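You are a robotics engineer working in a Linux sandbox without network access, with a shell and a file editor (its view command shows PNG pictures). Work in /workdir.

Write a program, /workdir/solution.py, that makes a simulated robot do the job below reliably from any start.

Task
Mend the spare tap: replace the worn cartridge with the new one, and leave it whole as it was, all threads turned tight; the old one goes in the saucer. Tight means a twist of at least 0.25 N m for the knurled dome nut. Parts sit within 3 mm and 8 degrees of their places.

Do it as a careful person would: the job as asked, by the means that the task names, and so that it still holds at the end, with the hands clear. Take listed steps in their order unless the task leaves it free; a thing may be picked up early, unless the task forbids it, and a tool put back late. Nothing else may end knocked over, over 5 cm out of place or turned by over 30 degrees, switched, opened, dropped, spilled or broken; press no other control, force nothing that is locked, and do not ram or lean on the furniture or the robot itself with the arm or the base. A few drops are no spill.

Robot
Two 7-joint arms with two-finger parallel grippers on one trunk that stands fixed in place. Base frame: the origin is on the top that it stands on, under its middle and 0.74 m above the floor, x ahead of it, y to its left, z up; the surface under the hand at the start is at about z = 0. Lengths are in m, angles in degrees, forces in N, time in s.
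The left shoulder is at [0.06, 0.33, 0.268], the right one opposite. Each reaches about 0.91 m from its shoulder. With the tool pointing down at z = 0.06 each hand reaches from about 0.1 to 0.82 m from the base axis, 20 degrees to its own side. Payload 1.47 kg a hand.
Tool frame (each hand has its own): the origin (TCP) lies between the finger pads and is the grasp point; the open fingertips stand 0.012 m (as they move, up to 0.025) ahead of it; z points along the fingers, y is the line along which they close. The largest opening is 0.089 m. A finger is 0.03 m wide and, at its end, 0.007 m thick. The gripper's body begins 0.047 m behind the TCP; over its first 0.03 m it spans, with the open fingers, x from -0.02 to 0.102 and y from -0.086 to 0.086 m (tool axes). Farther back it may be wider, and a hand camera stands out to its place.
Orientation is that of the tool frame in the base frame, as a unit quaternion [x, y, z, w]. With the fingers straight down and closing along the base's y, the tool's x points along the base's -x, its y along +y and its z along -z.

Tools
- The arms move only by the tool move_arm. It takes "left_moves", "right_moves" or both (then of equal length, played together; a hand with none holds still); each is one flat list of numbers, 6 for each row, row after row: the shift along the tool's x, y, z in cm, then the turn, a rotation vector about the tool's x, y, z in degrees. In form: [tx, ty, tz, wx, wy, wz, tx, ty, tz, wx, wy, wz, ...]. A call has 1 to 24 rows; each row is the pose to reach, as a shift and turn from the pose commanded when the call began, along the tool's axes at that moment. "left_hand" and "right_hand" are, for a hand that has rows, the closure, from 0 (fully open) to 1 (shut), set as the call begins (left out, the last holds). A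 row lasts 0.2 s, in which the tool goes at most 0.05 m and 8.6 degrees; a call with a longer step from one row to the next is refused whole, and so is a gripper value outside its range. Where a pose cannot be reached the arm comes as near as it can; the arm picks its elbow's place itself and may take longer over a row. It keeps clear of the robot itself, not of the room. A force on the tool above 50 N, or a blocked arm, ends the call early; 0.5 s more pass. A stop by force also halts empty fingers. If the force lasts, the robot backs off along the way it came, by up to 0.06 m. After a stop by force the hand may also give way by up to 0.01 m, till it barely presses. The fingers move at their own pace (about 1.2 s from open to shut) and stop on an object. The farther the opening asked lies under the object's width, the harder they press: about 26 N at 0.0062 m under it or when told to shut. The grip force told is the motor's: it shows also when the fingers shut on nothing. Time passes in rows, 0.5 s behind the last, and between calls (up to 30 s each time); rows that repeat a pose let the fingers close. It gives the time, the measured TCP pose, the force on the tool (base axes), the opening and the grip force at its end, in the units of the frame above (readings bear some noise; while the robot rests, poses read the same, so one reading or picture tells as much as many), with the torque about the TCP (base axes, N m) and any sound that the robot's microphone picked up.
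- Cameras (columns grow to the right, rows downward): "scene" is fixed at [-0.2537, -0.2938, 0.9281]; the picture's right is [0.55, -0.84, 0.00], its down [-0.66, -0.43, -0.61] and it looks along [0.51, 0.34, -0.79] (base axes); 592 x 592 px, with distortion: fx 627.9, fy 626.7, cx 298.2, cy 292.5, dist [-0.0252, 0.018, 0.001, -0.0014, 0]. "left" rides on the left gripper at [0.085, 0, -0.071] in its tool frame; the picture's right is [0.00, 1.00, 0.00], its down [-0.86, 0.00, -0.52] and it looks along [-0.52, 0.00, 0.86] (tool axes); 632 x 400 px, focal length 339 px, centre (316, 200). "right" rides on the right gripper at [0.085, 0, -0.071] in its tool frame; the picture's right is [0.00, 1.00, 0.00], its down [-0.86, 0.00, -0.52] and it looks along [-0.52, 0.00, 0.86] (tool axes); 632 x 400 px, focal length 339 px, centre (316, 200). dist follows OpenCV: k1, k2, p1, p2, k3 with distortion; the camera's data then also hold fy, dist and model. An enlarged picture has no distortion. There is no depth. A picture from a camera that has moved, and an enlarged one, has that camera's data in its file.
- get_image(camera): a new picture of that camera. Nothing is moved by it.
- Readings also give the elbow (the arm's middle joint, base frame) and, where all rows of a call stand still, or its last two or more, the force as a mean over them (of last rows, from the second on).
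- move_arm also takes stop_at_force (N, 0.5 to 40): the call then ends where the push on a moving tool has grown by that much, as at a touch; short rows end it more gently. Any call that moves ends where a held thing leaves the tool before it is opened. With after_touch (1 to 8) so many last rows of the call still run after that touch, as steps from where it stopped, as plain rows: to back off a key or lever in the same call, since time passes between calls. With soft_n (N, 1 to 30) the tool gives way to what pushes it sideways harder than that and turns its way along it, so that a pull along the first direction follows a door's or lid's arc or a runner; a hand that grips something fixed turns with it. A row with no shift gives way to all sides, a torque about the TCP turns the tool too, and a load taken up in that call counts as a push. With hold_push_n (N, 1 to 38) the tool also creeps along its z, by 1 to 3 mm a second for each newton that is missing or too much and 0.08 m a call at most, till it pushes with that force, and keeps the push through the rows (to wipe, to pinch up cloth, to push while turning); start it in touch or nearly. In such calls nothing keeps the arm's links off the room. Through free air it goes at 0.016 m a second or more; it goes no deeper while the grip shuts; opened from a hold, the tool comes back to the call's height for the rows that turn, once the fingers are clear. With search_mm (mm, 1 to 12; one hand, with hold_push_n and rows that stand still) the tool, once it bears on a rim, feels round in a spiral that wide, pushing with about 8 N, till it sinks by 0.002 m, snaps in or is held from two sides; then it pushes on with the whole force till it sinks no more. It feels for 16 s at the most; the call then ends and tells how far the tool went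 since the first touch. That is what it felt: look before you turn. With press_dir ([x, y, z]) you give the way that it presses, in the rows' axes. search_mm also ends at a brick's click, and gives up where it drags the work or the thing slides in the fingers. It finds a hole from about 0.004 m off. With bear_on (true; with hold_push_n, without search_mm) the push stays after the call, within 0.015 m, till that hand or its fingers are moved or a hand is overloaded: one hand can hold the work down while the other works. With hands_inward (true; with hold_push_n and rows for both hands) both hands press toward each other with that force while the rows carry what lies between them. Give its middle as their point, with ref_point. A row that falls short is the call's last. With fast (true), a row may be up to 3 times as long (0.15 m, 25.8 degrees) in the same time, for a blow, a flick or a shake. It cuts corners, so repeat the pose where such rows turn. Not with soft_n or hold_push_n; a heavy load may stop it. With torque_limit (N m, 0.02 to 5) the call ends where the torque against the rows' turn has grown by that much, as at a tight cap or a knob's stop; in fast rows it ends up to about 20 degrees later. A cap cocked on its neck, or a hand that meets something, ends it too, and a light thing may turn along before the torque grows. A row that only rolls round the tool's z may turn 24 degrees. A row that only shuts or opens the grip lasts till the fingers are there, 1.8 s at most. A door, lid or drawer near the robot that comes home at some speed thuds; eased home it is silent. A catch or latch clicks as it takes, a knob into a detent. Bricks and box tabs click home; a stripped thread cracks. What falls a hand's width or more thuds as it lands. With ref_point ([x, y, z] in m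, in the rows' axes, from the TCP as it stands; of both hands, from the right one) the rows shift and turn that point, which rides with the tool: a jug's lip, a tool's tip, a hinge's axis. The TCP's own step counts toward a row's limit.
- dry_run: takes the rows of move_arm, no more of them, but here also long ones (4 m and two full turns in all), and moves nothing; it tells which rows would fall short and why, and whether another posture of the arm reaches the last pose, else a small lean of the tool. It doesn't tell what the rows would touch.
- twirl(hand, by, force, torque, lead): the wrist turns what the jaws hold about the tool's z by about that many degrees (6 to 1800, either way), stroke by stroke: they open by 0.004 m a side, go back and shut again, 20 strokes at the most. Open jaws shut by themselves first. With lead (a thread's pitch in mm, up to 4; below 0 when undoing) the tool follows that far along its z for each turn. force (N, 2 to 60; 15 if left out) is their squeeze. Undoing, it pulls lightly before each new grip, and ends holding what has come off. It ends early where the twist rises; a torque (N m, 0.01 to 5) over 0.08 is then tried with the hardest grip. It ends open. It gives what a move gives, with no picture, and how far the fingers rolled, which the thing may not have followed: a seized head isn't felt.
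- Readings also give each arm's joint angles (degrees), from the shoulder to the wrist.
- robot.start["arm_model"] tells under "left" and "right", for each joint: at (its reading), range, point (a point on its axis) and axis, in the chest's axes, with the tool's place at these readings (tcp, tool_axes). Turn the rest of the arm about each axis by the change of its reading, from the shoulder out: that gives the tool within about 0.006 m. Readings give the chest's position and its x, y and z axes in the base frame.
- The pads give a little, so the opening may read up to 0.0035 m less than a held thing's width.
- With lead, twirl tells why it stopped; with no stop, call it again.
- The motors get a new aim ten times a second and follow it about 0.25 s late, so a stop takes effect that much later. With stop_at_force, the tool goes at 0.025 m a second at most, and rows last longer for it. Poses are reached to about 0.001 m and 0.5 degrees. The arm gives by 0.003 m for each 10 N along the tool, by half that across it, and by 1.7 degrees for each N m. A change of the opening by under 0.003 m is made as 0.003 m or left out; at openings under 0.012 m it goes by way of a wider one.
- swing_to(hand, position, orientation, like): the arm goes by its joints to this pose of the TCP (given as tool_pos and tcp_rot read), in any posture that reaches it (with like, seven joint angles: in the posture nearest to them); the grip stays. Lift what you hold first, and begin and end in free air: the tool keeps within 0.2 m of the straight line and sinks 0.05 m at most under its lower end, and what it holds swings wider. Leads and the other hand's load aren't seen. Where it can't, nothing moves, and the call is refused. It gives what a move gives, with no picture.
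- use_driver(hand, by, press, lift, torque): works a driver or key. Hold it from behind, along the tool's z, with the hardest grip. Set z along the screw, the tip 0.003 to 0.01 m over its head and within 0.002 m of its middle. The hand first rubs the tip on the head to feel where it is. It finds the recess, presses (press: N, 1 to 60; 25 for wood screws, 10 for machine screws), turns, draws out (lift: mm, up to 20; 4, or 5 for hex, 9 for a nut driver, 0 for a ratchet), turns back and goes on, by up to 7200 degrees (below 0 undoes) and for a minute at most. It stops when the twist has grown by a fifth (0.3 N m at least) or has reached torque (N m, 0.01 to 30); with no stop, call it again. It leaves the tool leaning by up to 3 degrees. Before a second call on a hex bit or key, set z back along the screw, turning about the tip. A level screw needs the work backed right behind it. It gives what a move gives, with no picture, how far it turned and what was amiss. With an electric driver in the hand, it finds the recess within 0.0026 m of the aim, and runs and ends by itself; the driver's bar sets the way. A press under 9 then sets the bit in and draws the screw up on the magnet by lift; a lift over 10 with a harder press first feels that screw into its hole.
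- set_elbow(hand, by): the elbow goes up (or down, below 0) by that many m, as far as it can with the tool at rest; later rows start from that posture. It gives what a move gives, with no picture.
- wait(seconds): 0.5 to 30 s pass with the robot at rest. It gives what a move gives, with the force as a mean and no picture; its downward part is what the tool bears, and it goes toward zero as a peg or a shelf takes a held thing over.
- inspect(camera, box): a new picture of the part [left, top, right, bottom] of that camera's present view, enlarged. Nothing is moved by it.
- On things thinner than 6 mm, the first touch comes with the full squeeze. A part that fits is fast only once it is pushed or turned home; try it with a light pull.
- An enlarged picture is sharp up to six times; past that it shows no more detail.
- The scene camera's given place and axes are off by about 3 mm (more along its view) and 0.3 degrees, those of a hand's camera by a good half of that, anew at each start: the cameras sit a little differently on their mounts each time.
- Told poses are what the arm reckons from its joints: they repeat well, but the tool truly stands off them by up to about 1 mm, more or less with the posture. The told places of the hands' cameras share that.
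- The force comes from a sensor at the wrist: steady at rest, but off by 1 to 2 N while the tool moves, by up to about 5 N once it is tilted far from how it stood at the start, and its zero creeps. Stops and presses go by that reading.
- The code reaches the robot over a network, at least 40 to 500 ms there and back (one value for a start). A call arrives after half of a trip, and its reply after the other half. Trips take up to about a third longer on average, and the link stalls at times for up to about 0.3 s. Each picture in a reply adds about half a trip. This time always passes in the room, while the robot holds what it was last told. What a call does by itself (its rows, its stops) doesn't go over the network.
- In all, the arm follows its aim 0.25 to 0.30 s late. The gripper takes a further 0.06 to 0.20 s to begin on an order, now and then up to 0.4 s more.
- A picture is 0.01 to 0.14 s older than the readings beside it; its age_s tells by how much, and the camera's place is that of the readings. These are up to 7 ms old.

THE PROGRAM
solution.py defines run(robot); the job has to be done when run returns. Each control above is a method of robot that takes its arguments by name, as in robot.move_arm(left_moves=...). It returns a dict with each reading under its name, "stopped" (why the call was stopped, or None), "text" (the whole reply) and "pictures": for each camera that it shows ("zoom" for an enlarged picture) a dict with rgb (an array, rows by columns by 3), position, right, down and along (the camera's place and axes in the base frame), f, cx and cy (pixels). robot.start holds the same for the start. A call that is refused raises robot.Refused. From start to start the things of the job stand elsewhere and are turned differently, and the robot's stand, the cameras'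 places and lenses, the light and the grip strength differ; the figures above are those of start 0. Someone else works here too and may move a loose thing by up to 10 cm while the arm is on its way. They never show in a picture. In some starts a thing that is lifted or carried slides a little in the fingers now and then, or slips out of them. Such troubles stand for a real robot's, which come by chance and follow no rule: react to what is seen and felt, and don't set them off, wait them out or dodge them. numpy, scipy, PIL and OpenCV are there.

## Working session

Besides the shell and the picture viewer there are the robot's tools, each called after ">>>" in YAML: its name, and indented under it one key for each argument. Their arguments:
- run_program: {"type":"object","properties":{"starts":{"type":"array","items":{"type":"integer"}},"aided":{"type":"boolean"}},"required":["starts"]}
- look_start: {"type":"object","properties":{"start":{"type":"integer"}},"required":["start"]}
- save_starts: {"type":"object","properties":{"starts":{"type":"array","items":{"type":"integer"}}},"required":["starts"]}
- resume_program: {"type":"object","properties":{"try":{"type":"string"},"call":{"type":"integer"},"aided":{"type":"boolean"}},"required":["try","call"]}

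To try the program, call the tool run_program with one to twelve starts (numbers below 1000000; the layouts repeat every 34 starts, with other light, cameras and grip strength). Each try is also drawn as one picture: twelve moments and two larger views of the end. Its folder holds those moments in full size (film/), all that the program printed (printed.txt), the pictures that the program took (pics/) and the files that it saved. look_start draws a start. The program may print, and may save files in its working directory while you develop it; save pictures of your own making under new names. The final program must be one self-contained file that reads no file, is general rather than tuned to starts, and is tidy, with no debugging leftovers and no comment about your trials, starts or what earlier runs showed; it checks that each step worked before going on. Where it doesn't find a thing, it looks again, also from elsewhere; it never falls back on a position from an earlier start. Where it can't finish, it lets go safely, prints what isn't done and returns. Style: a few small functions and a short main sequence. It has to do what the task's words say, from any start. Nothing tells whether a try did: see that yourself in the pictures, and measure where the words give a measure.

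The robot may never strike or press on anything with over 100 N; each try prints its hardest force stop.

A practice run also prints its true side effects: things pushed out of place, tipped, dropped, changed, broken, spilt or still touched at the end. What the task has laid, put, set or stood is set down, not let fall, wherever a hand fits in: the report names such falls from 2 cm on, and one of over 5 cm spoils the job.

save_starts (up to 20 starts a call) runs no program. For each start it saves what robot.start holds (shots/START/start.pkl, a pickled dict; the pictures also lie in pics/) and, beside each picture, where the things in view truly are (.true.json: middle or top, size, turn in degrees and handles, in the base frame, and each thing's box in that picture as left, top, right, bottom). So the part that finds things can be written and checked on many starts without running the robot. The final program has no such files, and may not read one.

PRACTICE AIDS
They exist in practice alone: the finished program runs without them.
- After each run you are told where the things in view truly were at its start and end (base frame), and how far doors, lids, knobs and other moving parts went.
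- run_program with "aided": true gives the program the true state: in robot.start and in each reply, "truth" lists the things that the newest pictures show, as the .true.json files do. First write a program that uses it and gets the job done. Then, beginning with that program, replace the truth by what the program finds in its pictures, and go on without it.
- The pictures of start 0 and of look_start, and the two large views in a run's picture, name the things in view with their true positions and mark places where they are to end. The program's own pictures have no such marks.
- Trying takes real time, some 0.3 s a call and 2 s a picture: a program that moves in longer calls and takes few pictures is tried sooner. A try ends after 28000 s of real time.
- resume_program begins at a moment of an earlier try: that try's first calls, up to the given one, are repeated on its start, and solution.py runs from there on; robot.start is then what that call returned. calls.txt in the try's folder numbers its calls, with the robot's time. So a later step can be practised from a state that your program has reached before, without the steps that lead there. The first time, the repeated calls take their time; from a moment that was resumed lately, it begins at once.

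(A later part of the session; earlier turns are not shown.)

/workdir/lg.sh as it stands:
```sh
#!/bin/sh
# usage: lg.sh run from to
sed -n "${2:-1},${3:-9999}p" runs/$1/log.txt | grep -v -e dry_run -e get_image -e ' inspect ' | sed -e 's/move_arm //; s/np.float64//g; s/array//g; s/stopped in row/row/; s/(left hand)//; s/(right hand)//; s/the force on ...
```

>>> run_program:
  starts: [137,172,177,179]
  aided: true

```text
start 137: the program ran to its end; ended at 590 s after 320 calls; force stops 0; side effects: none; picture: runs/020_start137/film.png
truly, at the start (base frame, m): new cartridge middle [0.048, 0.129, 0.033], turned 2.0 degrees; knurled dome nut middle [0.17, 0.08, 0.128], turned -90.0 degrees; tap handle middle [0.17, 0.115, 0.165], turned -90.0 degrees; scrap tray top [0.166, -0.138, 0.004], turned 97.0 degrees; leaflet middle [0.437, 0.176, 0.133], turned -81.0 degrees
truly, at the end (base frame, m): new cartridge middle [0.168, 0.08, 0.129], turned -90.0 degrees; knurled dome nut middle [0.17, 0.08, 0.128], turned 96.0 degrees; tap handle middle [0.17, 0.115, 0.165], turned -90.0 degrees; worn cartridge middle [0.166, -0.14, 0.037], turned -135.0 degrees; scrap tray top [0.166, -0.138, 0.004], turned 97.0 degrees; leaflet middle [0.437, 0.176, 0.133], turned -81.0 degrees; saucer middle [0.166, -0.138, 0.012], turned 97.0 degrees
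put_the_worn_cartridge_in_the_saucer: the worn cartridge is not where it should be
The tap is mended.
calls 320 sim 589.4 cpu 32

start 172: the program ran to its end; ended at 1563 s after 995 calls; force stops 0; side effects: none; picture: runs/020_start172/film.png
truly, at the start (base frame, m): new cartridge middle [0.075, -0.079, 0.033], turned 18.0 degrees; knurled dome nut middle [0.17, 0.18, 0.128], turned -90.0 degrees; tap handle middle [0.17, 0.215, 0.165], turned -90.0 degrees; scrap tray top [0.19, -0.11, 0.004], turned -90.0 degrees; leaflet middle [0.421, 0.204, 0.133], turned -85.0 degrees
truly, at the end (base frame, m): new cartridge middle [0.169, 0.18, 0.129], turned -91.0 degrees; knurled dome nut middle [0.17, 0.18, 0.128], turned 29.0 degrees; tap handle middle [0.292, -0.345, 0.017], turned 103.0 degrees; worn cartridge middle [0.189, -0.111, 0.037], turned -180.0 degrees; scrap tray top [0.188, -0.11, 0.004], turned -89.0 degrees; saucer middle [0.188, -0.11, 0.012], turned -89.0 degrees; tape measure middle [0.52, -0.29, 0.033], turned -70.0 degrees
take_off_the_handle: the handle is not where it should be
fit_the_new_cartridge: the new cartridge is not where it should be
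fit_the_new_cartridge: the new cartridge is not where it should be
fit_the_new_cartridge: the new cartridge is not where it should be
fit_the_new_cartridge: the new cartridge is not where it should be
press_the_handle_on: the handle is not where it should be
press_the_handle_on: the handle is not where it should be
press_the_handle_on: the handle is not where it should be
press_the_handle_on: the handle is not where it should be
press_the_handle_on: the handle is not where it should be
press_the_handle_on: the handle is not where it should be
press_the_handle_on: the handle is not where it should be
Not done: press the handle on
calls 995 sim 1563.4 cpu 167

start 177: the program ran to its end; ended at 390 s after 223 calls; force stops 0; side effects: none; picture: runs/020_start177/film.png
truly, at the start (base frame, m): new cartridge middle [0.111, -0.04, 0.033], turned 46.0 degrees; knurled dome nut middle [0.17, 0.08, 0.128], turned -90.0 degrees; tap handle middle [0.17, 0.115, 0.165], turned -90.0 degrees; leaflet middle [0.481, 0.131, 0.133], turned -96.0 degrees
truly, at the end (base frame, m): knurled dome nut middle [0.17, 0.08, 0.128], turned 111.0 degrees; tap handle middle [0.17, 0.115, 0.165], turned -90.0 degrees; worn cartridge middle [0.184, -0.211, 0.037], turned -90.0 degrees; scrap tray top [0.19, -0.21, 0.004], turned -90.0 degrees; leaflet middle [0.481, 0.131, 0.133], turned -96.0 degrees; saucer middle [0.19, -0.21, 0.012], turned -90.0 degrees
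The tap is mended.
calls 223 sim 389.6 cpu 14

start 179: the program ran to its end; ended at 377 s after 219 calls; force stops 0; side effects: none; picture: runs/020_start179/film.png
truly, at the start (base frame, m): new cartridge middle [0.005, -0.125, 0.033], turned -60.0 degrees; knurled dome nut middle [0.17, -0.02, 0.128], turned -90.0 degrees; tap handle middle [0.17, 0.015, 0.165], turned -90.0 degrees; scrap tray top [0.178, -0.196, 0.004], turned 79.0 degrees; leaflet middle [0.464, -0.054, 0.133], turned -100.0 degrees; tape measure middle [0.52, -0.49, 0.033], turned -70.0 degrees
truly, at the end (base frame, m): knurled dome nut middle [0.17, -0.02, 0.128], turned -43.0 degrees; tap handle middle [0.17, 0.015, 0.165], turned -90.0 degrees; worn cartridge middle [0.175, -0.198, 0.037], turned -45.0 degrees; scrap tray top [0.178, -0.196, 0.004], turned 79.0 degrees; saucer middle [0.178, -0.196, 0.012], turned 79.0 degrees; leaflet middle [0.464, -0.054, 0.133], turned -100.0 degrees
The tap is mended.
calls 219 sim 377.0 cpu 14
```

```bash
cd /workdir && grep -n -e '##' -e measured -e examined -e locate -e 'top ' -e turns -e REFUSED -e FAILED runs/020_start172/log.txt | cut -c1-210 | head -220
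```

```text
1:## find_the_things:
2:## survey:
14:     locate tap 3 0.20@0.17,0.18/0 0.17@0.16,0.14/0 0.12@0.17,0.09/0 0.05@0.17,0.22/0
16:     locate saucer 3 0.81@0.19,-0.11/0 0.49@0.19,-0.09/0 0.00@0.26,0.21/0 0.00@0.28,-0.19/0
17:     locate new cartridge 3 0.39@0.07,-0.08/0 0.04@0.09,-0.09/0 0.03@-0.04,-0.07/0 0.02@0.29,0.13/0
22:## calibrate:
43:## take_off_the_handle:
44:## fetch:handle
45:## take_hold:handle
53:## lift:
56:## put_aside:
58:## carry_over:
61:40 59.8 swing_to r  p [ 0.379  -0.1287  0.3511] yaw -25.8 F [ 0.5 -0.7  0.4] Tz 0.01 o 0.0188 g 1.6 q [ 35 -20  -2 116   0  83  59] STOP stopped (right hand): the held thing left the tool; the commanded pose
62:## trouble the handle is not where it should be
63:## trouble the handle is not where it should be
64:## trouble the handle is not where it should be
65:## clear_hands:
66:## search:handle
67:## examine:handle
85:     locate handle 3 0.22@0.30,-0.09/107 0.20@0.30,-0.08/109 0.18@0.36,-0.09/78 0.18@0.36,-0.09/78
86:   examined handle [ 0.38 -0.13  0.33] 0.00 None true ([0.282, -0.017, 0.012], 171) 2 s
102:     locate handle 4 0.49@0.31,-0.04/171 0.39@0.37,0.06/90 0.34@0.35,0.11/90 0.33@0.31,-0.04/0
103:## examine:handle
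123:     locate handle 3 0.68@0.31,-0.04/174 0.46@0.31,-0.04/3 0.36@0.32,-0.03/123 0.33@0.31,-0.05/83
124:   examined handle [ 0.31 -0.04  0.  ] 0.68 [ 0.311 -0.04   0.027] tilt 174 yaw 142 err [-0.7 -0.4 -2. ] true tilt 171 yaw 143 3 s
125:## take_off_the_handle:
126:## take_off_the_nut:
127:## take_hold:nut
137:## unscrew:
166:## lift:
169:## put_aside:
171:## carry_over:
181:## put_the_worn_cartridge_in_the_saucer:
182:## take_hold:worn cartridge
192:## lift:
195:## carry_over:
200:     locate saucer 1 0.75@0.19,-0.11/0
202:     locate saucer 1 0.71@0.19,-0.11/0
203:   measured saucer [ 0.19  -0.111  0.   ] tilt 0 yaw -13 err [-0.2 -0.7  8. ] true tilt None yaw 0
208:## fit_the_new_cartridge:
209:## search:new cartridge
210:## examine:new cartridge
232:     locate new cartridge 3 0.66@0.07,-0.08/0 0.23@0.05,-0.07/89 0.22@0.06,-0.09/75 0.22@0.08,-0.06/110
233:   examined new cartridge [ 0.07 -0.08  0.  ] 0.66 [ 0.074 -0.078  0.   ] tilt 0 yaw -74 err [-0.9 -0.9 -0.5] true tilt 0 yaw -72 2 s
234:## fetch:new cartridge
235:## take_hold:new cartridge
242:     locate new cartridge 1 0.67@0.07,-0.08/0
244:     locate new cartridge 1 0.71@0.07,-0.08/0
245:   measured new cartridge [ 0.073 -0.078  0.   ] tilt 0 yaw -72 err [-1.1 -0.8 -0.5] true tilt 0 yaw -72
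249:## lift:
251:## trouble the new cartridge is not where it should be
252:## trouble the new cartridge is not where it should be
253:## trouble the new cartridge is not where it should be
254:## clear_hands:
257:## search:new cartridge
258:## examine:new cartridge
279:     locate new cartridge 3 0.72@0.07,-0.08/0 0.29@0.06,-0.10/95 0.28@0.08,-0.06/99 0.26@0.05,-0.07/119
280:   examined new cartridge [ 0.07 -0.08  0.02] 0.72 [ 0.072 -0.079  0.   ] tilt 0 yaw -73 err [-1.2 -0.4 -0.5] true tilt 0 yaw -72 2 s
281:## fit_the_new_cartridge:
282:## fetch:new cartridge
283:## take_hold:new cartridge
290:     locate new cartridge 1 0.67@0.07,-0.08/0
292:     locate new cartridge 1 0.71@0.07,-0.08/0
293:   measured new cartridge [ 0.072 -0.079  0.   ] tilt 0 yaw -73 err [-1.4 -0.6 -0.5] true tilt 0 yaw -72
297:## lift:
300:## insert:
301:## carry_over:
305:207 321.1 swing_to r  p [0.1272 0.0824 0.382 ] yaw 64.0 F [ 0.3  0.3 -1.7] Tz 0.04 o 0.0 g 21.5 q [ 77 -11   3 103   1  88  16] STOP stopped (right hand): the held thing left the tool; the commanded pose is
306:## trouble the new cartridge is not where it should be
307:## trouble the new cartridge is not where it should be
308:## trouble the new cartridge is not where it should be
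309:## clear_hands:
310:## search:new cartridge
311:## examine:new cartridge
328:     locate new cartridge 3 0.18@0.11,0.04/96 0.11@0.08,0.02/83 0.10@0.11,-0.00/92 0.10@0.13,0.03/83
329:   examined new cartridge [0.13 0.08 0.31] 0.00 None true ([0.105, -0.021, 0.018], 90) 1 s
347:     locate new cartridge 4 0.37@0.11,0.01/90 0.32@0.11,-0.03/90 0.32@0.11,-0.03/90 0.27@0.11,0.01/90
348:## examine:new cartridge
365:     locate new cartridge 3 0.68@0.10,0.01/90 0.67@0.10,0.01/90 0.44@0.11,-0.03/86 0.43@0.11,-0.03/94
366:   examined new cartridge [ 0.11 -0.01  0.  ] 0.68 [0.105 0.009 0.016] tilt 90 yaw -90 err [-0.3 -2.2 -0.9] true tilt 90 yaw 91 1 s
367:## fit_the_new_cartridge:
368:## fetch:new cartridge
369:## move_aside:new cartridge
374:## take_hold:new cartridge
382:     locate new cartridge 1 0.56@0.11,0.02/90
384:     locate new cartridge 1 0.41@0.11,0.02/90
385:     locate new cartridge 1 0.56@0.11,0.02/90 0.19@0.10,0.07/90 0.01@-0.01,0.10/90 0.00@0.02,0.05/90
387:     locate new cartridge 1 0.40@0.10,0.02/90
388:   measured new cartridge None true ([0.105, -0.021, 0.018], 90)
389:## trouble the new cartridge is not where it should be
390:## trouble the new cartridge is not where it should be
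391:## trouble the new cartridge is not where it should be
392:## trouble the new cartridge is not where it should be
393:## clear_hands:
396:## search:new cartridge
397:## examine:new cartridge
420:     locate new cartridge 3 0.74@0.11,0.01/92 0.73@0.11,0.01/92 0.72@0.11,0.01/92 0.49@0.11,-0.03/87
421:   examined new cartridge [ 0.1  -0.01 -0.  ] 0.74 [0.105 0.01  0.017] tilt 92 yaw -90 err [ 0.1 -1.9 -0.5] true tilt 90 yaw 91 2 s
422:## fit_the_new_cartridge:
423:## fetch:new cartridge
424:## move_aside:new cartridge
429:## take_hold:new cartridge
438:     locate new cartridge 1 0.51@0.11,0.02/92
440:     locate new cartridge 1 0.43@0.11,0.02/92
441:   measured new cartridge [0.106 0.018 0.017] tilt 92 yaw -89 err [ 1.6  6.7 -0.5] true tilt 90 yaw 91
445:## lift:
448:## put_aside:
450:## carry_over:
453:296 swing_to REFUSED swing_to was refused: it found no way there; nothing moved
460:## carry_over:
474:## take_hold:new cartridge
481:     locate new cartridge 1 0.70@0.32,-0.31/0
483:     locate new cartridge 1 0.71@0.32,-0.31/0
484:   measured new cartridge None true ([0.324, -0.309, 0.033], 0)
485:## trouble the new cartridge is not where it should be
486:## trouble the new cartridge is not where it should be
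487:## trouble the new cartridge is not where it should be
488:## clear_hands:
491:## search:new cartridge
492:## examine:new cartridge
509:     locate new cartridge 3 0.68@0.32,-0.31/0 0.33@0.31,-0.33/115 0.26@0.30,-0.30/71 0.24@0.34,-0.32/83
510:   examined new cartridge [ 0.33 -0.31  0.  ] 0.68 [ 0.324 -0.309  0.   ] tilt 0 yaw -156 err [-1.2 -0.6 -0.5] true tilt 0 yaw -156 1 s
511:## fit_the_new_cartridge:
512:## fetch:new cartridge
513:## take_hold:new cartridge
519:     locate new cartridge 1 0.71@0.32,-0.31/0
521:     locate new cartridge 1 0.73@0.32,-0.31/0
522:   measured new cartridge [ 0.324 -0.309  0.   ] tilt 0 yaw -156 err [-1.3 -1.  -0.5] true tilt 0 yaw -156
526:## lift:
529:## insert:
530:## carry_over:
541:## press_on:
547:   top -0.0007000000000000062
548:## screw_the_nut_on_tight:
549:## fetch:nut
550:## take_hold:nut
559:     locate nut 1 0.91@0.37,-0.17/0
561:     locate nut 1 0.91@0.37,-0.17/0
562:   measured nut [ 0.371 -0.17   0.   ] tilt 0 yaw 150 err [-0.3 -1.2 -0.5] true tilt 0 yaw -27
566:## lift:
569:## carry_over:
578:## screw_down:
609:   turns 2.9530555555555558
617:## press_the_handle_on:
618:## fetch:handle
619:## move_aside:handle
620:## take_hold:handle
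627:     locate handle 1 0.59@0.31,-0.04/174
629:     locate handle 1 0.60@0.31,-0.04/174
630:   measured handle [ 0.312 -0.041  0.027] tilt 174 yaw 142 err [ 0.9 -2.  -2. ] true tilt 171 yaw 143
634:## lift:
637:## put_aside:
639:## carry_over:
642:427 swing_to REFUSED swing_to was refused: it found no way there; nothing moved
651:## search:handle
652:## examine:handle
671:     locate handle 3 0.60@0.40,-0.26/172 0.46@0.40,-0.26/21 0.30@0.39,-0.25/110 0.29@0.39,-0.26/97
672:   examined handle [ 0.38 -0.22  0.  ] 0.60 [ 0.396 -0.257  0.026] tilt 172 yaw -55 err [-1.7 -1.2 -2.1] true tilt 171 yaw -55 3 s
673:## move_aside:handle
674:## take_hold:handle
680:     locate handle 1 0.73@0.40,-0.26/172
682:     locate handle 1 0.73@0.40,-0.26/172
683:   measured handle [ 0.396 -0.257  0.026] tilt 172 yaw -55 err [-2.  -0.5 -2.1] true tilt 171 yaw -55
687:## lift:
690:## put_aside:
692:## carry_over:
702:## search:handle
703:## examine:handle
722:     locate handle 3 0.66@0.36,-0.25/172 0.48@0.36,-0.25/10 0.38@0.37,-0.25/119 0.34@0.35,-0.25/85
723:   examined handle [ 0.34 -0.22  0.  ] 0.66 [ 0.359 -0.25   0.027] tilt 172 yaw -59 err [-1.1 -0.7 -1.3] true tilt 171 yaw -60 2 s
724:## move_aside:handle
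725:## take_hold:handle
731:     locate handle 1 0.73@0.36,-0.25/172
733:     locate handle 1 0.73@0.36,-0.25/172
734:   measured handle [ 0.359 -0.25   0.027] tilt 172 yaw -59 err [-0.7 -0.6 -1.3] true tilt 171 yaw -60
738:## lift:
741:## put_aside:
743:## carry_over:
750:## trouble the handle is not where it should be
751:## trouble the handle is not where it should be
752:## trouble the handle is not where it should be
753:## trouble the handle is not where it should be
754:## clear_hands:
757:## search:handle
758:## examine:handle
777:     locate handle 3 0.65@0.38,-0.22/172 0.48@0.38,-0.23/21 0.36@0.40,-0.27/94 0.34@0.37,-0.23/130
778:   examined handle [ 0.37 -0.2   0.01] 0.65 [ 0.38  -0.224  0.026] tilt 172 yaw -61 err [-1.1 -1.4 -2. ] true tilt 171 yaw -60 3 s
779:## press_the_handle_on:
780:## fetch:handle
781:## move_aside:handle
782:## take_hold:handle
788:     locate handle 1 0.72@0.38,-0.22/172
790:     locate handle 1 0.74@0.38,-0.22/172
791:   measured handle [ 0.38  -0.223  0.026] tilt 172 yaw -61 err [-1.2 -0.2 -2. ] true tilt 171 yaw -60
795:## lift:
798:## put_aside:
800:## carry_over:
811:## search:handle
812:## examine:handle
832:     locate handle 3 0.65@0.42,-0.29/170 0.48@0.43,-0.29/20 0.46@0.42,-0.29/163 0.33@0.42,-0.28/111
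833:   examined handle [ 0.41 -0.26 -0.  ] 0.65 [ 0.424 -0.289  0.026] tilt 170 yaw -61 err [-0.4 -1.6 -0.6] true tilt 171 yaw -60 3 s
834:## move_aside:handle
835:## take_hold:handle
842:     locate handle 1 0.64@0.42,-0.29/170
844:     locate handle 1 0.66@0.42,-0.29/170
845:   measured handle [ 0.424 -0.288  0.026] tilt 170 yaw -60 err [ 0.3 -0.9 -0.6] true tilt 171 yaw -60
849:## lift:
851:## trouble the handle is not where it should be
852:## trouble the handle is not where it should be
853:## trouble the handle is not where it should be
854:## trouble the handle is not where it should be
855:## clear_hands:
858:## search:handle
859:## examine:handle
877:     locate handle 3 0.68@0.42,-0.29/169 0.47@0.43,-0.29/18 0.38@0.42,-0.29/75 0.34@0.45,-0.33/98
878:   examined handle [ 0.43 -0.29  0.03] 0.68 [ 0.425 -0.286  0.027] tilt 169 yaw -61 err [-0.7 -0.7  1.1] true tilt 171 yaw -61 2 s
879:## press_the_handle_on:
880:## fetch:handle
881:## move_aside:handle
882:## take_hold:handle
```

View /workdir/runs/020_start172/film.png

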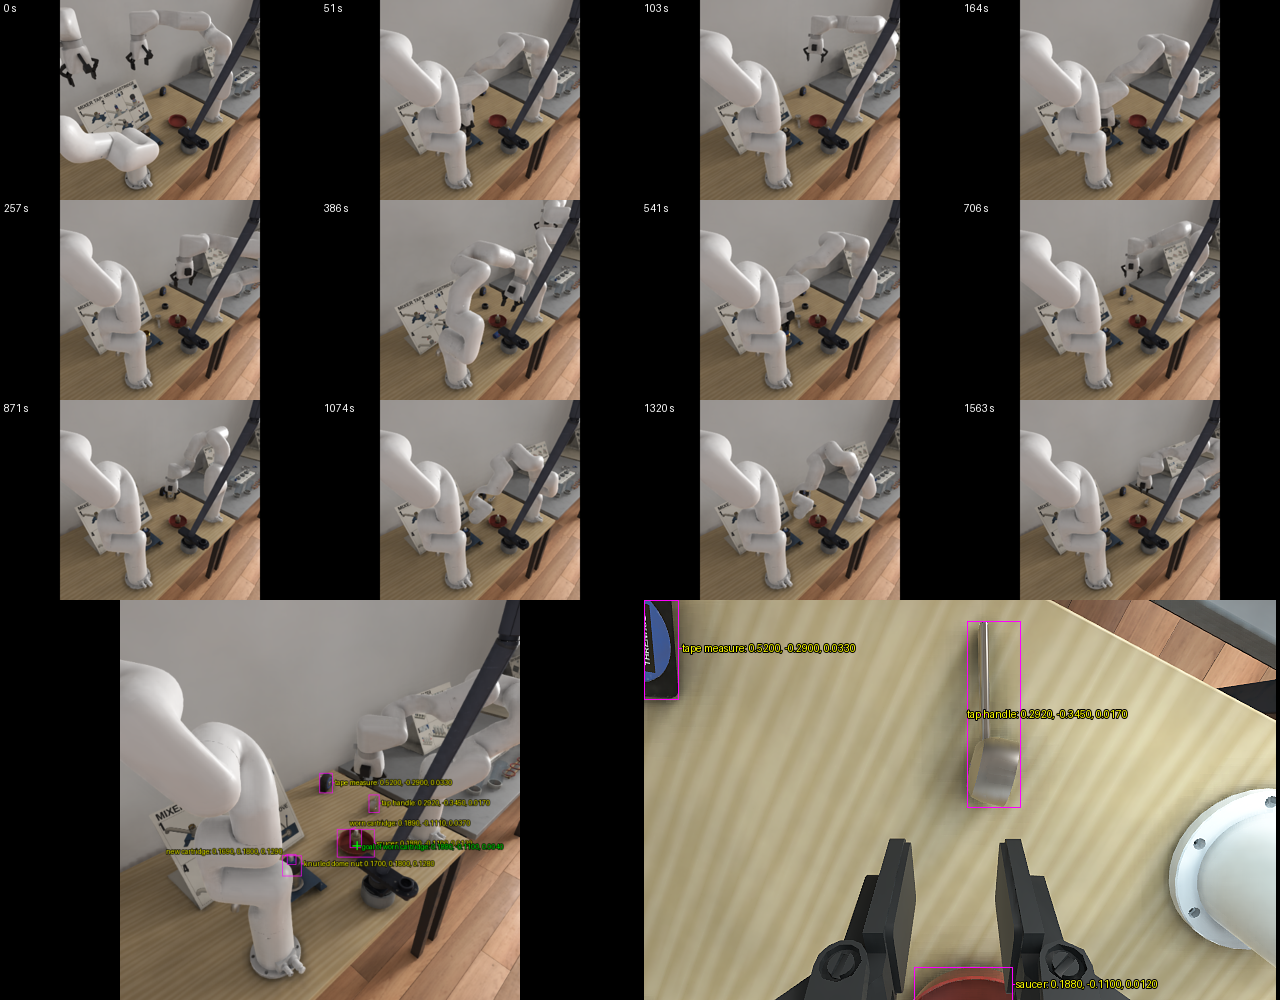

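```bash
cd /workdir && ./lg.sh 020_start172 52 64 330; ./lg.sh 020_start172 296 308 330;  ./lg.sh 020_start172 617 760 220
```

```text
36 51.0 r {'h 1.0} p [0.1699 0.1793 0.1686] yaw 89.9 F [ 1.6 -2. 0.7] Tz 0.05 o 0.0423 g 25.8 q [ 75 13 3 111 -1 56 -11] 
## lift:
37 53.4 r {'saf': 20} p [0.1698 0.1794 0.2015] yaw 89.8 F [-0.1 -0.1 -1. ] Tz 0.01 o 0.0423 g 25.8 q [ 74 11 4 108 -1 61 -11] heard: pop
38 54.7 r p [0.1699 0.1796 0.2535] yaw 89.8 F [ 0. 0.1 -1.4] Tz 0.0 o 0.0423 g 26.0 q [ 74 9 4 102 -1 70 -12] 
## put_aside:
 spots [([0.38, -0.14], 0.207), ([0.37, -0.18], 0.204), ([0.41, -0.18], 0.202), ([0.34, -0.22], 0.202), ([0.38, -0.22], 0.2), ([0.33, -0.26], 0.198), ([0.42, -0.22], 0.198), ([0.37, -0.26], 0.197), ([0.41, -0.26], 0.195), ([0.33, -0.3], 0.194), ([0.37, -0.3], 0.193), ([0.41, -0.3], 0.191)]
## carry_over:
 route right 3 legs; room [[0.061, 0.062], [0.057, 0.061]] 0.1 s
39 57.5 swing_to r p [0.1695 0.1794 0.3534] yaw 89.8 F [-0.2 0. -0.9] Tz 0.01 o 0.0423 g 25.7 q [ 73 9 6 85 -1 86 -11] 
40 59.8 swing_to r p [ 0.379 -0.1287 0.3511] yaw -25.8 F [ 0.5 -0.7 0.4] Tz 0.01 o 0.0188 g 1.6 q [ 35 -20 -2 116 0 83 59] STOP stopped : the held thing left the tool; the commanded pose is now the measured heard: thud | stopped (right hand): the held thing left the tool; the commanded pose is now the measured one
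## trouble the handle is not where it should be
## trouble the handle is not where it should be
## trouble the handle is not where it should be
202 309.9 r {'h 1.0} p [ 0.0719 -0.0796 0.0732] yaw -72.4 F [-0.3 -0.6 0.3] Tz 0.02 o 0.01 g 26.0 q [ 81 -28 8 172 6 36 156] 
## lift:
203 312.3 r {'saf': 20} p [ 0.0719 -0.0796 0.1063] yaw -72.4 F [-0.3 -0.4 -0.2] Tz 0.02 o 0.01 g 26.0 q [ 82 -35 6 169 5 46 156] 
204 313.6 r p [ 0.0719 -0.0804 0.1582] yaw -72.4 F [-0.3 -0.7 -0.3] Tz 0.02 o 0.01 g 25.7 q [ 82 -42 5 164 4 58 156] 
## insert:
## carry_over:
 route right 3 legs; room [[0.035, 0.062], [0.024, 0.047]] 0.6 s
205 315.5 swing_to r p [ 0.1999 -0.0544 0.1498] yaw -72.3 F [-0.1 -0.6 0.2] Tz 0.02 o 0.01 g 25.4 q [ 71 -26 -8 155 -5 51 139] 
206 317.5 swing_to r p [ 0.0718 -0.08 0.4792] yaw -72.4 F [-0.2 -0.5 0. ] Tz 0.03 o 0.01 g 26.2 q [ 76 -35 6 105 4 110 154] 
207 321.1 swing_to r p [0.1272 0.0824 0.382 ] yaw 64.0 F [ 0.3 0.3 -1.7] Tz 0.04 o 0.0 g 21.5 q [ 77 -11 3 103 1 88 16] STOP stopped : the held thing left the tool; the commanded pose is now the measured heard: thud | stopped (right hand): the held thing left the tool; the commanded pose is now the measured one
## trouble the new cartridge is not where it should be
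## trouble the new cartridge is not where it should be
## trouble the new cartridge is not where it should be
## press_the_handle_on:
## fetch:handle
## move_aside:handle
## take_hold:handle
415 654.4 r {'h 0.32} p [0.1697 0.1807 0.2227] yaw 50.4 F [-0.3 -0.7 0.2] Tz 0.02 o 0.0596 g 0.1 q [ 58 11 21 106 -5 64 31] 
 route right 2 legs; room [[0.061, 0.062], [0.05, 0.03]] 0.1 s
416 656.3 swing_to r p [0.1615 0.0674 0.3002] yaw 98.4 F [-0.4 -0.9 0.3] Tz 0.06 o 0.0596 g 0.1 q [ 69 -6 15 111 -15 85 -13] 
417 657.8 swing_to r p [ 0.274 -0.0096 0.0967] yaw 143.0 F [-0.5 -0.8 0.3] Tz 0.08 o 0.0596 g 0.0 q [ 75 4 -5 137 -35 55 -48] 
 locate handle 1 0.59@0.31,-0.04/174
 locate handle 1 0.60@0.31,-0.04/174
 measured handle [ 0.312 -0.041 0.027] tilt 174 yaw 142 err [ 0.9 -2. -2. ] true tilt 171 yaw 143
421 660.8 r {'saf': 12} p [ 0.289 -0.0227 0.0664] yaw 142.9 F [-0.5 -0.9 0.4] Tz 0.09 o 0.0596 g 0.1 q [ 73 7 -7 140 -38 49 -46] 
422 663.5 r {'saf': 8} p [ 0.3082 -0.0365 0.0251] yaw 142.2 F [-0.8 -0.5 6.6] Tz 0.09 o 0.06 g 1.4 q [ 71 14 -9 140 -44 41 -43] 
423 665.3 r {'h 1.0} p [ 0.3088 -0.0341 0.0281] yaw 142.1 F [ 0. 1.2 10.3] Tz 0.08 o 0.0428 g 25.4 q [ 71 13 -9 140 -44 41 -43] 
## lift:
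424 668.0 r {'saf': 20} p [ 0.3084 -0.034 0.0606] yaw 142.2 F [-0.5 -1. -0.9] Tz 0.1 o 0.0428 g 25.0 q [ 71 8 -8 141 -42 46 -46] 
425 669.2 r p [ 0.2865 -0.0178 0.1058] yaw 142.3 F [-0.6 -0.7 -0.9] Tz 0.09 o 0.0428 g 24.9 q [ 72 2 -5 138 -36 54 -49] 
## put_aside:
 spots [([0.38, -0.14], 0.207), ([0.37, -0.18], 0.204), ([0.41, -0.18], 0.202), ([0.34, -0.22], 0.202), ([0.38, -0.22], 0.2), ([0.33, -0.26], 0.198), ([0.42, -0.22], 0.198), ([0.37, -0.26], 0.197), ([0.41, -0.26], 0.195)
## carry_over:
 route right 2 legs; room [[0.062, 0.054], [0.03, 0.026]] 0.2 s
426 672.6 swing_to r p [ 0.0733 -0.1226 0.3788] yaw 142.6 F [-0.4 -0.6 -0.8] Tz 0.07 o 0.0428 g 25.4 q [ 91 -34 12 123 -14 112 -46] 
427 swing_to REFUSED swing_to was refused: it found no way there; nothing moved
 route right 2 legs; room [[0.044, 0.056], [0.033, 0.026]] 0.1 s
428 676.4 swing_to r p [ 0.1822 -0.0699 0.1925] yaw 34.1 F [-0.6 -1.1 -0.7] Tz 0.14 o 0.0428 g 25.2 q [ 86 -2 0 130 -24 93 58] 
429 679.1 swing_to r p [ 0.3294 -0.1394 0.0563] yaw -60.3 F [-0.9 -1.1 -0.8] Tz 0.19 o 0.0428 g 25.4 q [101 34 -33 131 -36 73 153] 
431 683.3 r {'saf': 6} p [ 0.369 -0.2093 0.0351] yaw -59.8 F [-0.7 -1. -0.7] Tz 0.16 o 0.0428 g 24.9 q [ 96 35 -38 139 -44 62 156] 
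432 685.6 r {'saf': 3} p [ 0.3687 -0.2098 0.0259] yaw -60.0 F [-0.9 -1.2 0.6] Tz 0.2 o 0.0428 g 25.4 q [ 95 37 -37 138 -44 60 156] STOP row 8 : 
433 686.9 r {'h 0.32} p [ 0.3694 -0.2092 0.026 ] yaw -60.0 F [-0.6 -1. 0.2] Tz 0.17 o 0.06 g 0.0 q [ 95 37 -37 138 -44 60 156] 
434 688.5 r p [ 0.3297 -0.1392 0.0556] yaw -60.2 F [-0.5 -1. 0.1] Tz 0.15 o 0.06 g 0.1 q [100 34 -32 131 -36 73 153] 
## search:handle
## examine:handle
435 690.0 r {'h 0.0} p [ 0.3298 -0.1394 0.0554] yaw -60.2 F [-0.5 -1.1 0.2] Tz 0.15 o 0.0888 g 0.0 q [100 34 -32 131 -36 73 153] 
 route right 3 legs; room [[0.056, 0.06], [0.026, 0.043]] 0.6 s
436 692.5 swing_to r p [ 0.2394 -0.2039 0.1558] yaw -19.2 F [-0.5 -0.9 0.1] Tz 0.1 o 0.0888 g 0.0 q [ 86 -7 -15 147 -32 91 123] 
437 693.9 swing_to r p [ 0.3299 -0.1388 0.3754] yaw -59.7 F [-0.5 -1.2 0. ] Tz 0.15 o 0.0888 g 0.0 q [109 -8 -34 118 -53 120 132] 
438 698.6 swing_to r p [ 0.3694 -0.0943 0.3005] yaw 95.1 F [ 0.5 -0.3 0.4] Tz 0.02 o 0.0888 g 0.1 q [ 22 -18 13 123 4 75 -62] 
 route right 1 legs; room [[0.06, 0.056], [0.043, 0.044]] 0.0 s
442 701.2 swing_to r p [ 0.3187 -0.1773 0.2148] yaw 145.2 F [-0.1 -0.6 0.4] Tz 0.03 o 0.0888 g 0.0 q [ 30 -34 0 150 0 64 -115] 
 route right 1 legs; room [[0.056, 0.06], [0.044, 0.06]] 0.0 s
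446 706.3 swing_to r p [ 0.4169 -0.2846 0.2148] yaw -60.1 F [ 0.2 -0.3 0.4] Tz 0.02 o 0.0888 g 0.0 q [ 9 -21 -2 140 -1 61 68] 
 locate handle 3 0.60@0.40,-0.26/172 0.46@0.40,-0.26/21 0.30@0.39,-0.25/110 0.29@0.39,-0.26/97
 examined handle [ 0.38 -0.22 0. ] 0.60 [ 0.396 -0.257 0.026] tilt 172 yaw -55 err [-1.7 -1.2 -2.1] true tilt 171 yaw -55 3 s
## move_aside:handle
## take_hold:handle
450 710.1 r {'h 0.32} p [ 0.417 -0.2846 0.2143] yaw -60.0 F [-0.1 -0.5 0.5] Tz 0.02 o 0.06 g 0.0 q [ 9 -20 -2 140 -1 61 68] 
 route right 1 legs; room [[0.06, 0.062], [0.06, 0.042]] 0.0 s
451 711.5 swing_to r p [ 0.4112 -0.2781 0.1042] yaw -54.9 F [ 0. -0.5 0.2] Tz 0.02 o 0.06 g 0.1 q [-13 -4 15 143 17 51 45] 
 locate handle 1 0.73@0.40,-0.26/172
 locate handle 1 0.73@0.40,-0.26/172
 measured handle [ 0.396 -0.257 0.026] tilt 172 yaw -55 err [-2. -0.5 -2.1] true tilt 171 yaw -55
455 714.2 r {'saf': 12} p [ 0.4055 -0.2696 0.0712] yaw -55.0 F [ 0.1 -0.5 0.6] Tz 0.01 o 0.06 g 0.0 q [-12 0 16 145 18 45 45] 
456 716.9 r {'saf': 8} p [ 0.3978 -0.2601 0.0241] yaw -54.9 F [ 0.3 -1.9 3.1] Tz -0.03 o 0.06 g 0.2 q [-10 7 16 148 19 35 44] 
457 719.0 r {'h 1.0} p [ 0.4001 -0.259 0.0269] yaw -54.6 F [1.4 2.3 9.1] Tz 0.01 o 0.0423 g 25.6 q [-10 7 16 148 19 35 44] 
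## lift:
458 721.6 r {'saf': 20} p [ 0.3999 -0.2593 0.0598] yaw -54.8 F [ 0. -0.7 -0.5] Tz 0.01 o 0.0423 g 25.7 q [-10 1 16 147 19 42 45] 
459 722.9 r p [ 0.4083 -0.2708 0.1109] yaw -54.8 F [ 0.1 -0.5 -0.4] Tz 0.01 o 0.0423 g 25.2 q [-11 -6 14 143 18 52 46] 
## put_aside:
 spots [([0.38, -0.14], 0.207), ([0.37, -0.18], 0.204), ([0.41, -0.18], 0.202), ([0.34, -0.22], 0.202), ([0.38, -0.22], 0.2), ([0.33, -0.26], 0.198), ([0.42, -0.22], 0.198), ([0.37, -0.26], 0.197), ([0.41, -0.26], 0.195)
## carry_over:
 route right 3 legs; room [[0.062, 0.057], [0.045, 0.016]] 0.2 s
460 725.4 swing_to r p [ 0.4082 -0.2708 0.2108] yaw -54.8 F [ 0.1 -0.5 -0.6] Tz 0.02 o 0.0423 g 25.4 q [-12 -15 13 135 16 70 48] 
461 728.9 swing_to r p [ 0.2956 -0.1383 0.2942] yaw -60.3 F [-0.3 -1. -0.6] Tz 0.11 o 0.0423 g 25.5 q [102 -4 -25 127 -45 112 143] 
462 730.5 swing_to r p [ 0.2953 -0.1383 0.0542] yaw -59.8 F [-0.7 -1.2 -0.5] Tz 0.19 o 0.0423 g 25.1 q [ 99 32 -27 132 -35 76 156] 
464 734.6 r {'saf': 6} p [ 0.3351 -0.2082 0.0335] yaw -59.8 F [-0.3 -0.9 -0.6] Tz 0.1 o 0.0423 g 25.6 q [ 95 32 -32 141 -44 65 160] 
465 736.8 r {'saf': 3} p [ 0.3356 -0.2068 0.0246] yaw -59.8 F [-0.2 -0.8 0.9] Tz 0.12 o 0.0423 g 25.2 q [ 94 34 -31 141 -43 64 160] STOP row 8 : 
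466 738.1 r {'h 0.32} p [ 0.3356 -0.2068 0.0246] yaw -59.8 F [-0.3 -0.9 0.5] Tz 0.12 o 0.0596 g 0.0 q [ 94 34 -31 141 -43 64 160] 
467 739.8 r p [ 0.2957 -0.1381 0.0532] yaw -59.8 F [-0.5 -1. 0.5] Tz 0.15 o 0.0596 g 0.0 q [ 98 31 -26 132 -35 76 157] 
## search:handle
## examine:handle
468 741.5 r {'h 0.0} p [ 0.2955 -0.138 0.0532] yaw -59.8 F [-0.4 -1. 0.5] Tz 0.14 o 0.0888 g 0.1 q [ 98 31 -26 132 -35 76 157] 
 route right 3 legs; room [[0.057, 0.061], [0.002, 0.052]] 0.2 s
469 743.3 swing_to r p [ 0.2955 -0.1378 0.2936] yaw -59.5 F [-0.3 -0.7 0.3] Tz 0.11 o 0.0888 g 0.0 q [102 -4 -26 128 -45 112 143] 
470 744.4 swing_to r p [ 0.2959 -0.1385 0.373 ] yaw -59.5 F [-0.5 -0.9 0.3] Tz 0.13 o 0.0888 g 0.1 q [101 -9 -23 120 -49 123 135] 
471 748.4 swing_to r p [ 0.4032 -0.1105 0.3004] yaw 59.7 F [-0.3 -0.6 0.4] Tz 0.03 o 0.0888 g 0.1 q [ 41 -14 -8 119 -2 74 -26] 
 route right 1 legs; room [[0.061, 0.053], [0.052, 0.044]] 0.0 s
475 751.7 swing_to r p [ 0.279 -0.1773 0.2148] yaw 145.2 F [ 0. -0.6 0.6] Tz 0.02 o 0.0888 g 0.1 q [ 28 -42 6 154 4 68 -114] 
 route right 1 legs; room [[0.053, 0.06], [0.044, 0.039]] 0.0 s
479 756.2 swing_to r p [ 0.4078 -0.2516 0.2146] yaw -24.8 F [-0.1 -0.7 0.5] Tz 0.02 o 0.0888 g 0.1 q [ 11 -21 2 140 1 61 37] 
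 locate handle 3 0.66@0.36,-0.25/172 0.48@0.36,-0.25/10 0.38@0.37,-0.25/119 0.34@0.35,-0.25/85
 examined handle [ 0.34 -0.22 0. ] 0.66 [ 0.359 -0.25 0.027] tilt 172 yaw -59 err [-1.1 -0.7 -1.3] true tilt 171 yaw -60 2 s
## move_aside:handle
## take_hold:handle
483 760.1 r {'h 0.32} p [ 0.4076 -0.2515 0.2144] yaw -25.2 F [-0.1 -0.7 0.5] Tz 0.03 o 0.0596 g 0.1 q [ 11 -21 2 140 1 61 37] 
 route right 1 legs; room [[0.06, 0.062], [0.039, 0.054]] 0.0 s
484 761.4 swing_to r p [ 0.3776 -0.2701 0.1098] yaw -60.9 F [ 0. -0.7 0.5] Tz 0.02 o 0.0596 g 0.2 q [ 6 -10 -2 147 14 53 54] 
 locate handle 1 0.73@0.36,-0.25/172
 locate handle 1 0.73@0.36,-0.25/172
 measured handle [ 0.359 -0.25 0.027] tilt 172 yaw -59 err [-0.7 -0.6 -1.3] true tilt 171 yaw -60
488 764.1 r {'saf': 12} p [ 0.3704 -0.2634 0.0757] yaw -60.8 F [ 0. -0.7 0.6] Tz 0.02 o 0.0596 g 0.0 q [ 7 -6 -1 150 16 46 53] 
489 766.7 r {'saf': 8} p [ 0.3613 -0.2536 0.0276] yaw -60.7 F [ 0. -0.5 0.6] Tz 0.03 o 0.0596 g 0.1 q [ 8 2 0 153 21 36 50] 
490 768.6 r {'h 1.0} p [ 0.3617 -0.2537 0.0284] yaw -60.5 F [-0.7 0. 3.4] Tz 0.03 o 0.0428 g 25.1 q [ 8 2 0 153 22 36 50] 
## lift:
491 771.1 r {'saf': 20} p [ 0.3618 -0.254 0.0615] yaw -60.6 F [-0.1 -0.4 -0.7] Tz 0.02 o 0.0428 g 24.7 q [ 8 -5 0 153 18 43 53] 
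492 772.3 r p [ 0.3721 -0.2647 0.1117] yaw -60.6 F [ 0.1 -0.5 -0.4] Tz 0.02 o 0.0428 g 24.9 q [ 6 -11 -1 149 15 53 55] 
## put_aside:
 spots [([0.38, -0.14], 0.207), ([0.37, -0.18], 0.204), ([0.41, -0.18], 0.202), ([0.34, -0.22], 0.202), ([0.38, -0.22], 0.2), ([0.33, -0.26], 0.198), ([0.42, -0.22], 0.198), ([0.37, -0.26], 0.197), ([0.41, -0.26], 0.195)
## carry_over:
 route right 2 legs; room [[0.061, 0.057], [0.054, 0.026]] 0.2 s
493 775.7 swing_to r p [ 0.2685 -0.2516 0.0716] yaw -55.5 F [-0.3 -0.9 -0.8] Tz 0.02 o 0.0428 g 24.9 q [ 40 -2 -4 150 -17 67 108] 
494 777.6 swing_to r p [ 0.2987 -0.2368 0.109 ] yaw -58.6 F [-0.6 -1.1 -0.8] Tz 0.17 o 0.0428 g 25.1 q [ 76 7 -11 151 -49 82 161] 
495 778.9 swing_to r p [ 0.3333 -0.1386 0.0544] yaw -59.4 F [-0.3 -1.1 -0.6] Tz 0.14 o 0.0428 g 24.9 q [ 80 30 -13 129 -44 79 159] 
497 782.2 r {'saf': 6} p [ 0.36 -0.1854 0.0404] yaw -59.3 F [-0.3 -1. 0.3] Tz 0.12 o 0.0 g 16.2 q [ 77 30 -17 135 -50 73 161] STOP row 4 : the held thing left the tool; the commanded pose is now the 
## trouble the handle is not where it should be
## trouble the handle is not where it should be
## trouble the handle is not where it should be
## trouble the handle is not where it should be
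## clear_hands:
498 783.7 r {'h 0.66} p [ 0.36 -0.1853 0.0404] yaw -59.3 F [-0.5 -1.2 0.3] Tz 0.16 o 0.03 g 0.0 q [ 77 30 -17 135 -50 73 161] 
499 786.8 r {'saf': 15} p [ 0.3321 -0.1363 0.0609] yaw -59.3 F [-0.3 -1.2 0.1] Tz 0.15 o 0.03 g 0.1 q [ 80 29 -13 129 -44 80 159] 
## search:handle
## examine:handle
500 788.9 r {'h 0.0} p [ 0.332 -0.1362 0.0607] yaw -59.5 F [-0.4 -1.3 0.2] Tz 0.16 o 0.0888 g 0.1 q [ 80 29 -13 129 -44 80 159] 
 route right 3 legs; room [[0.058, 0.06], [0.019, 0.043]] 0.7 s
```

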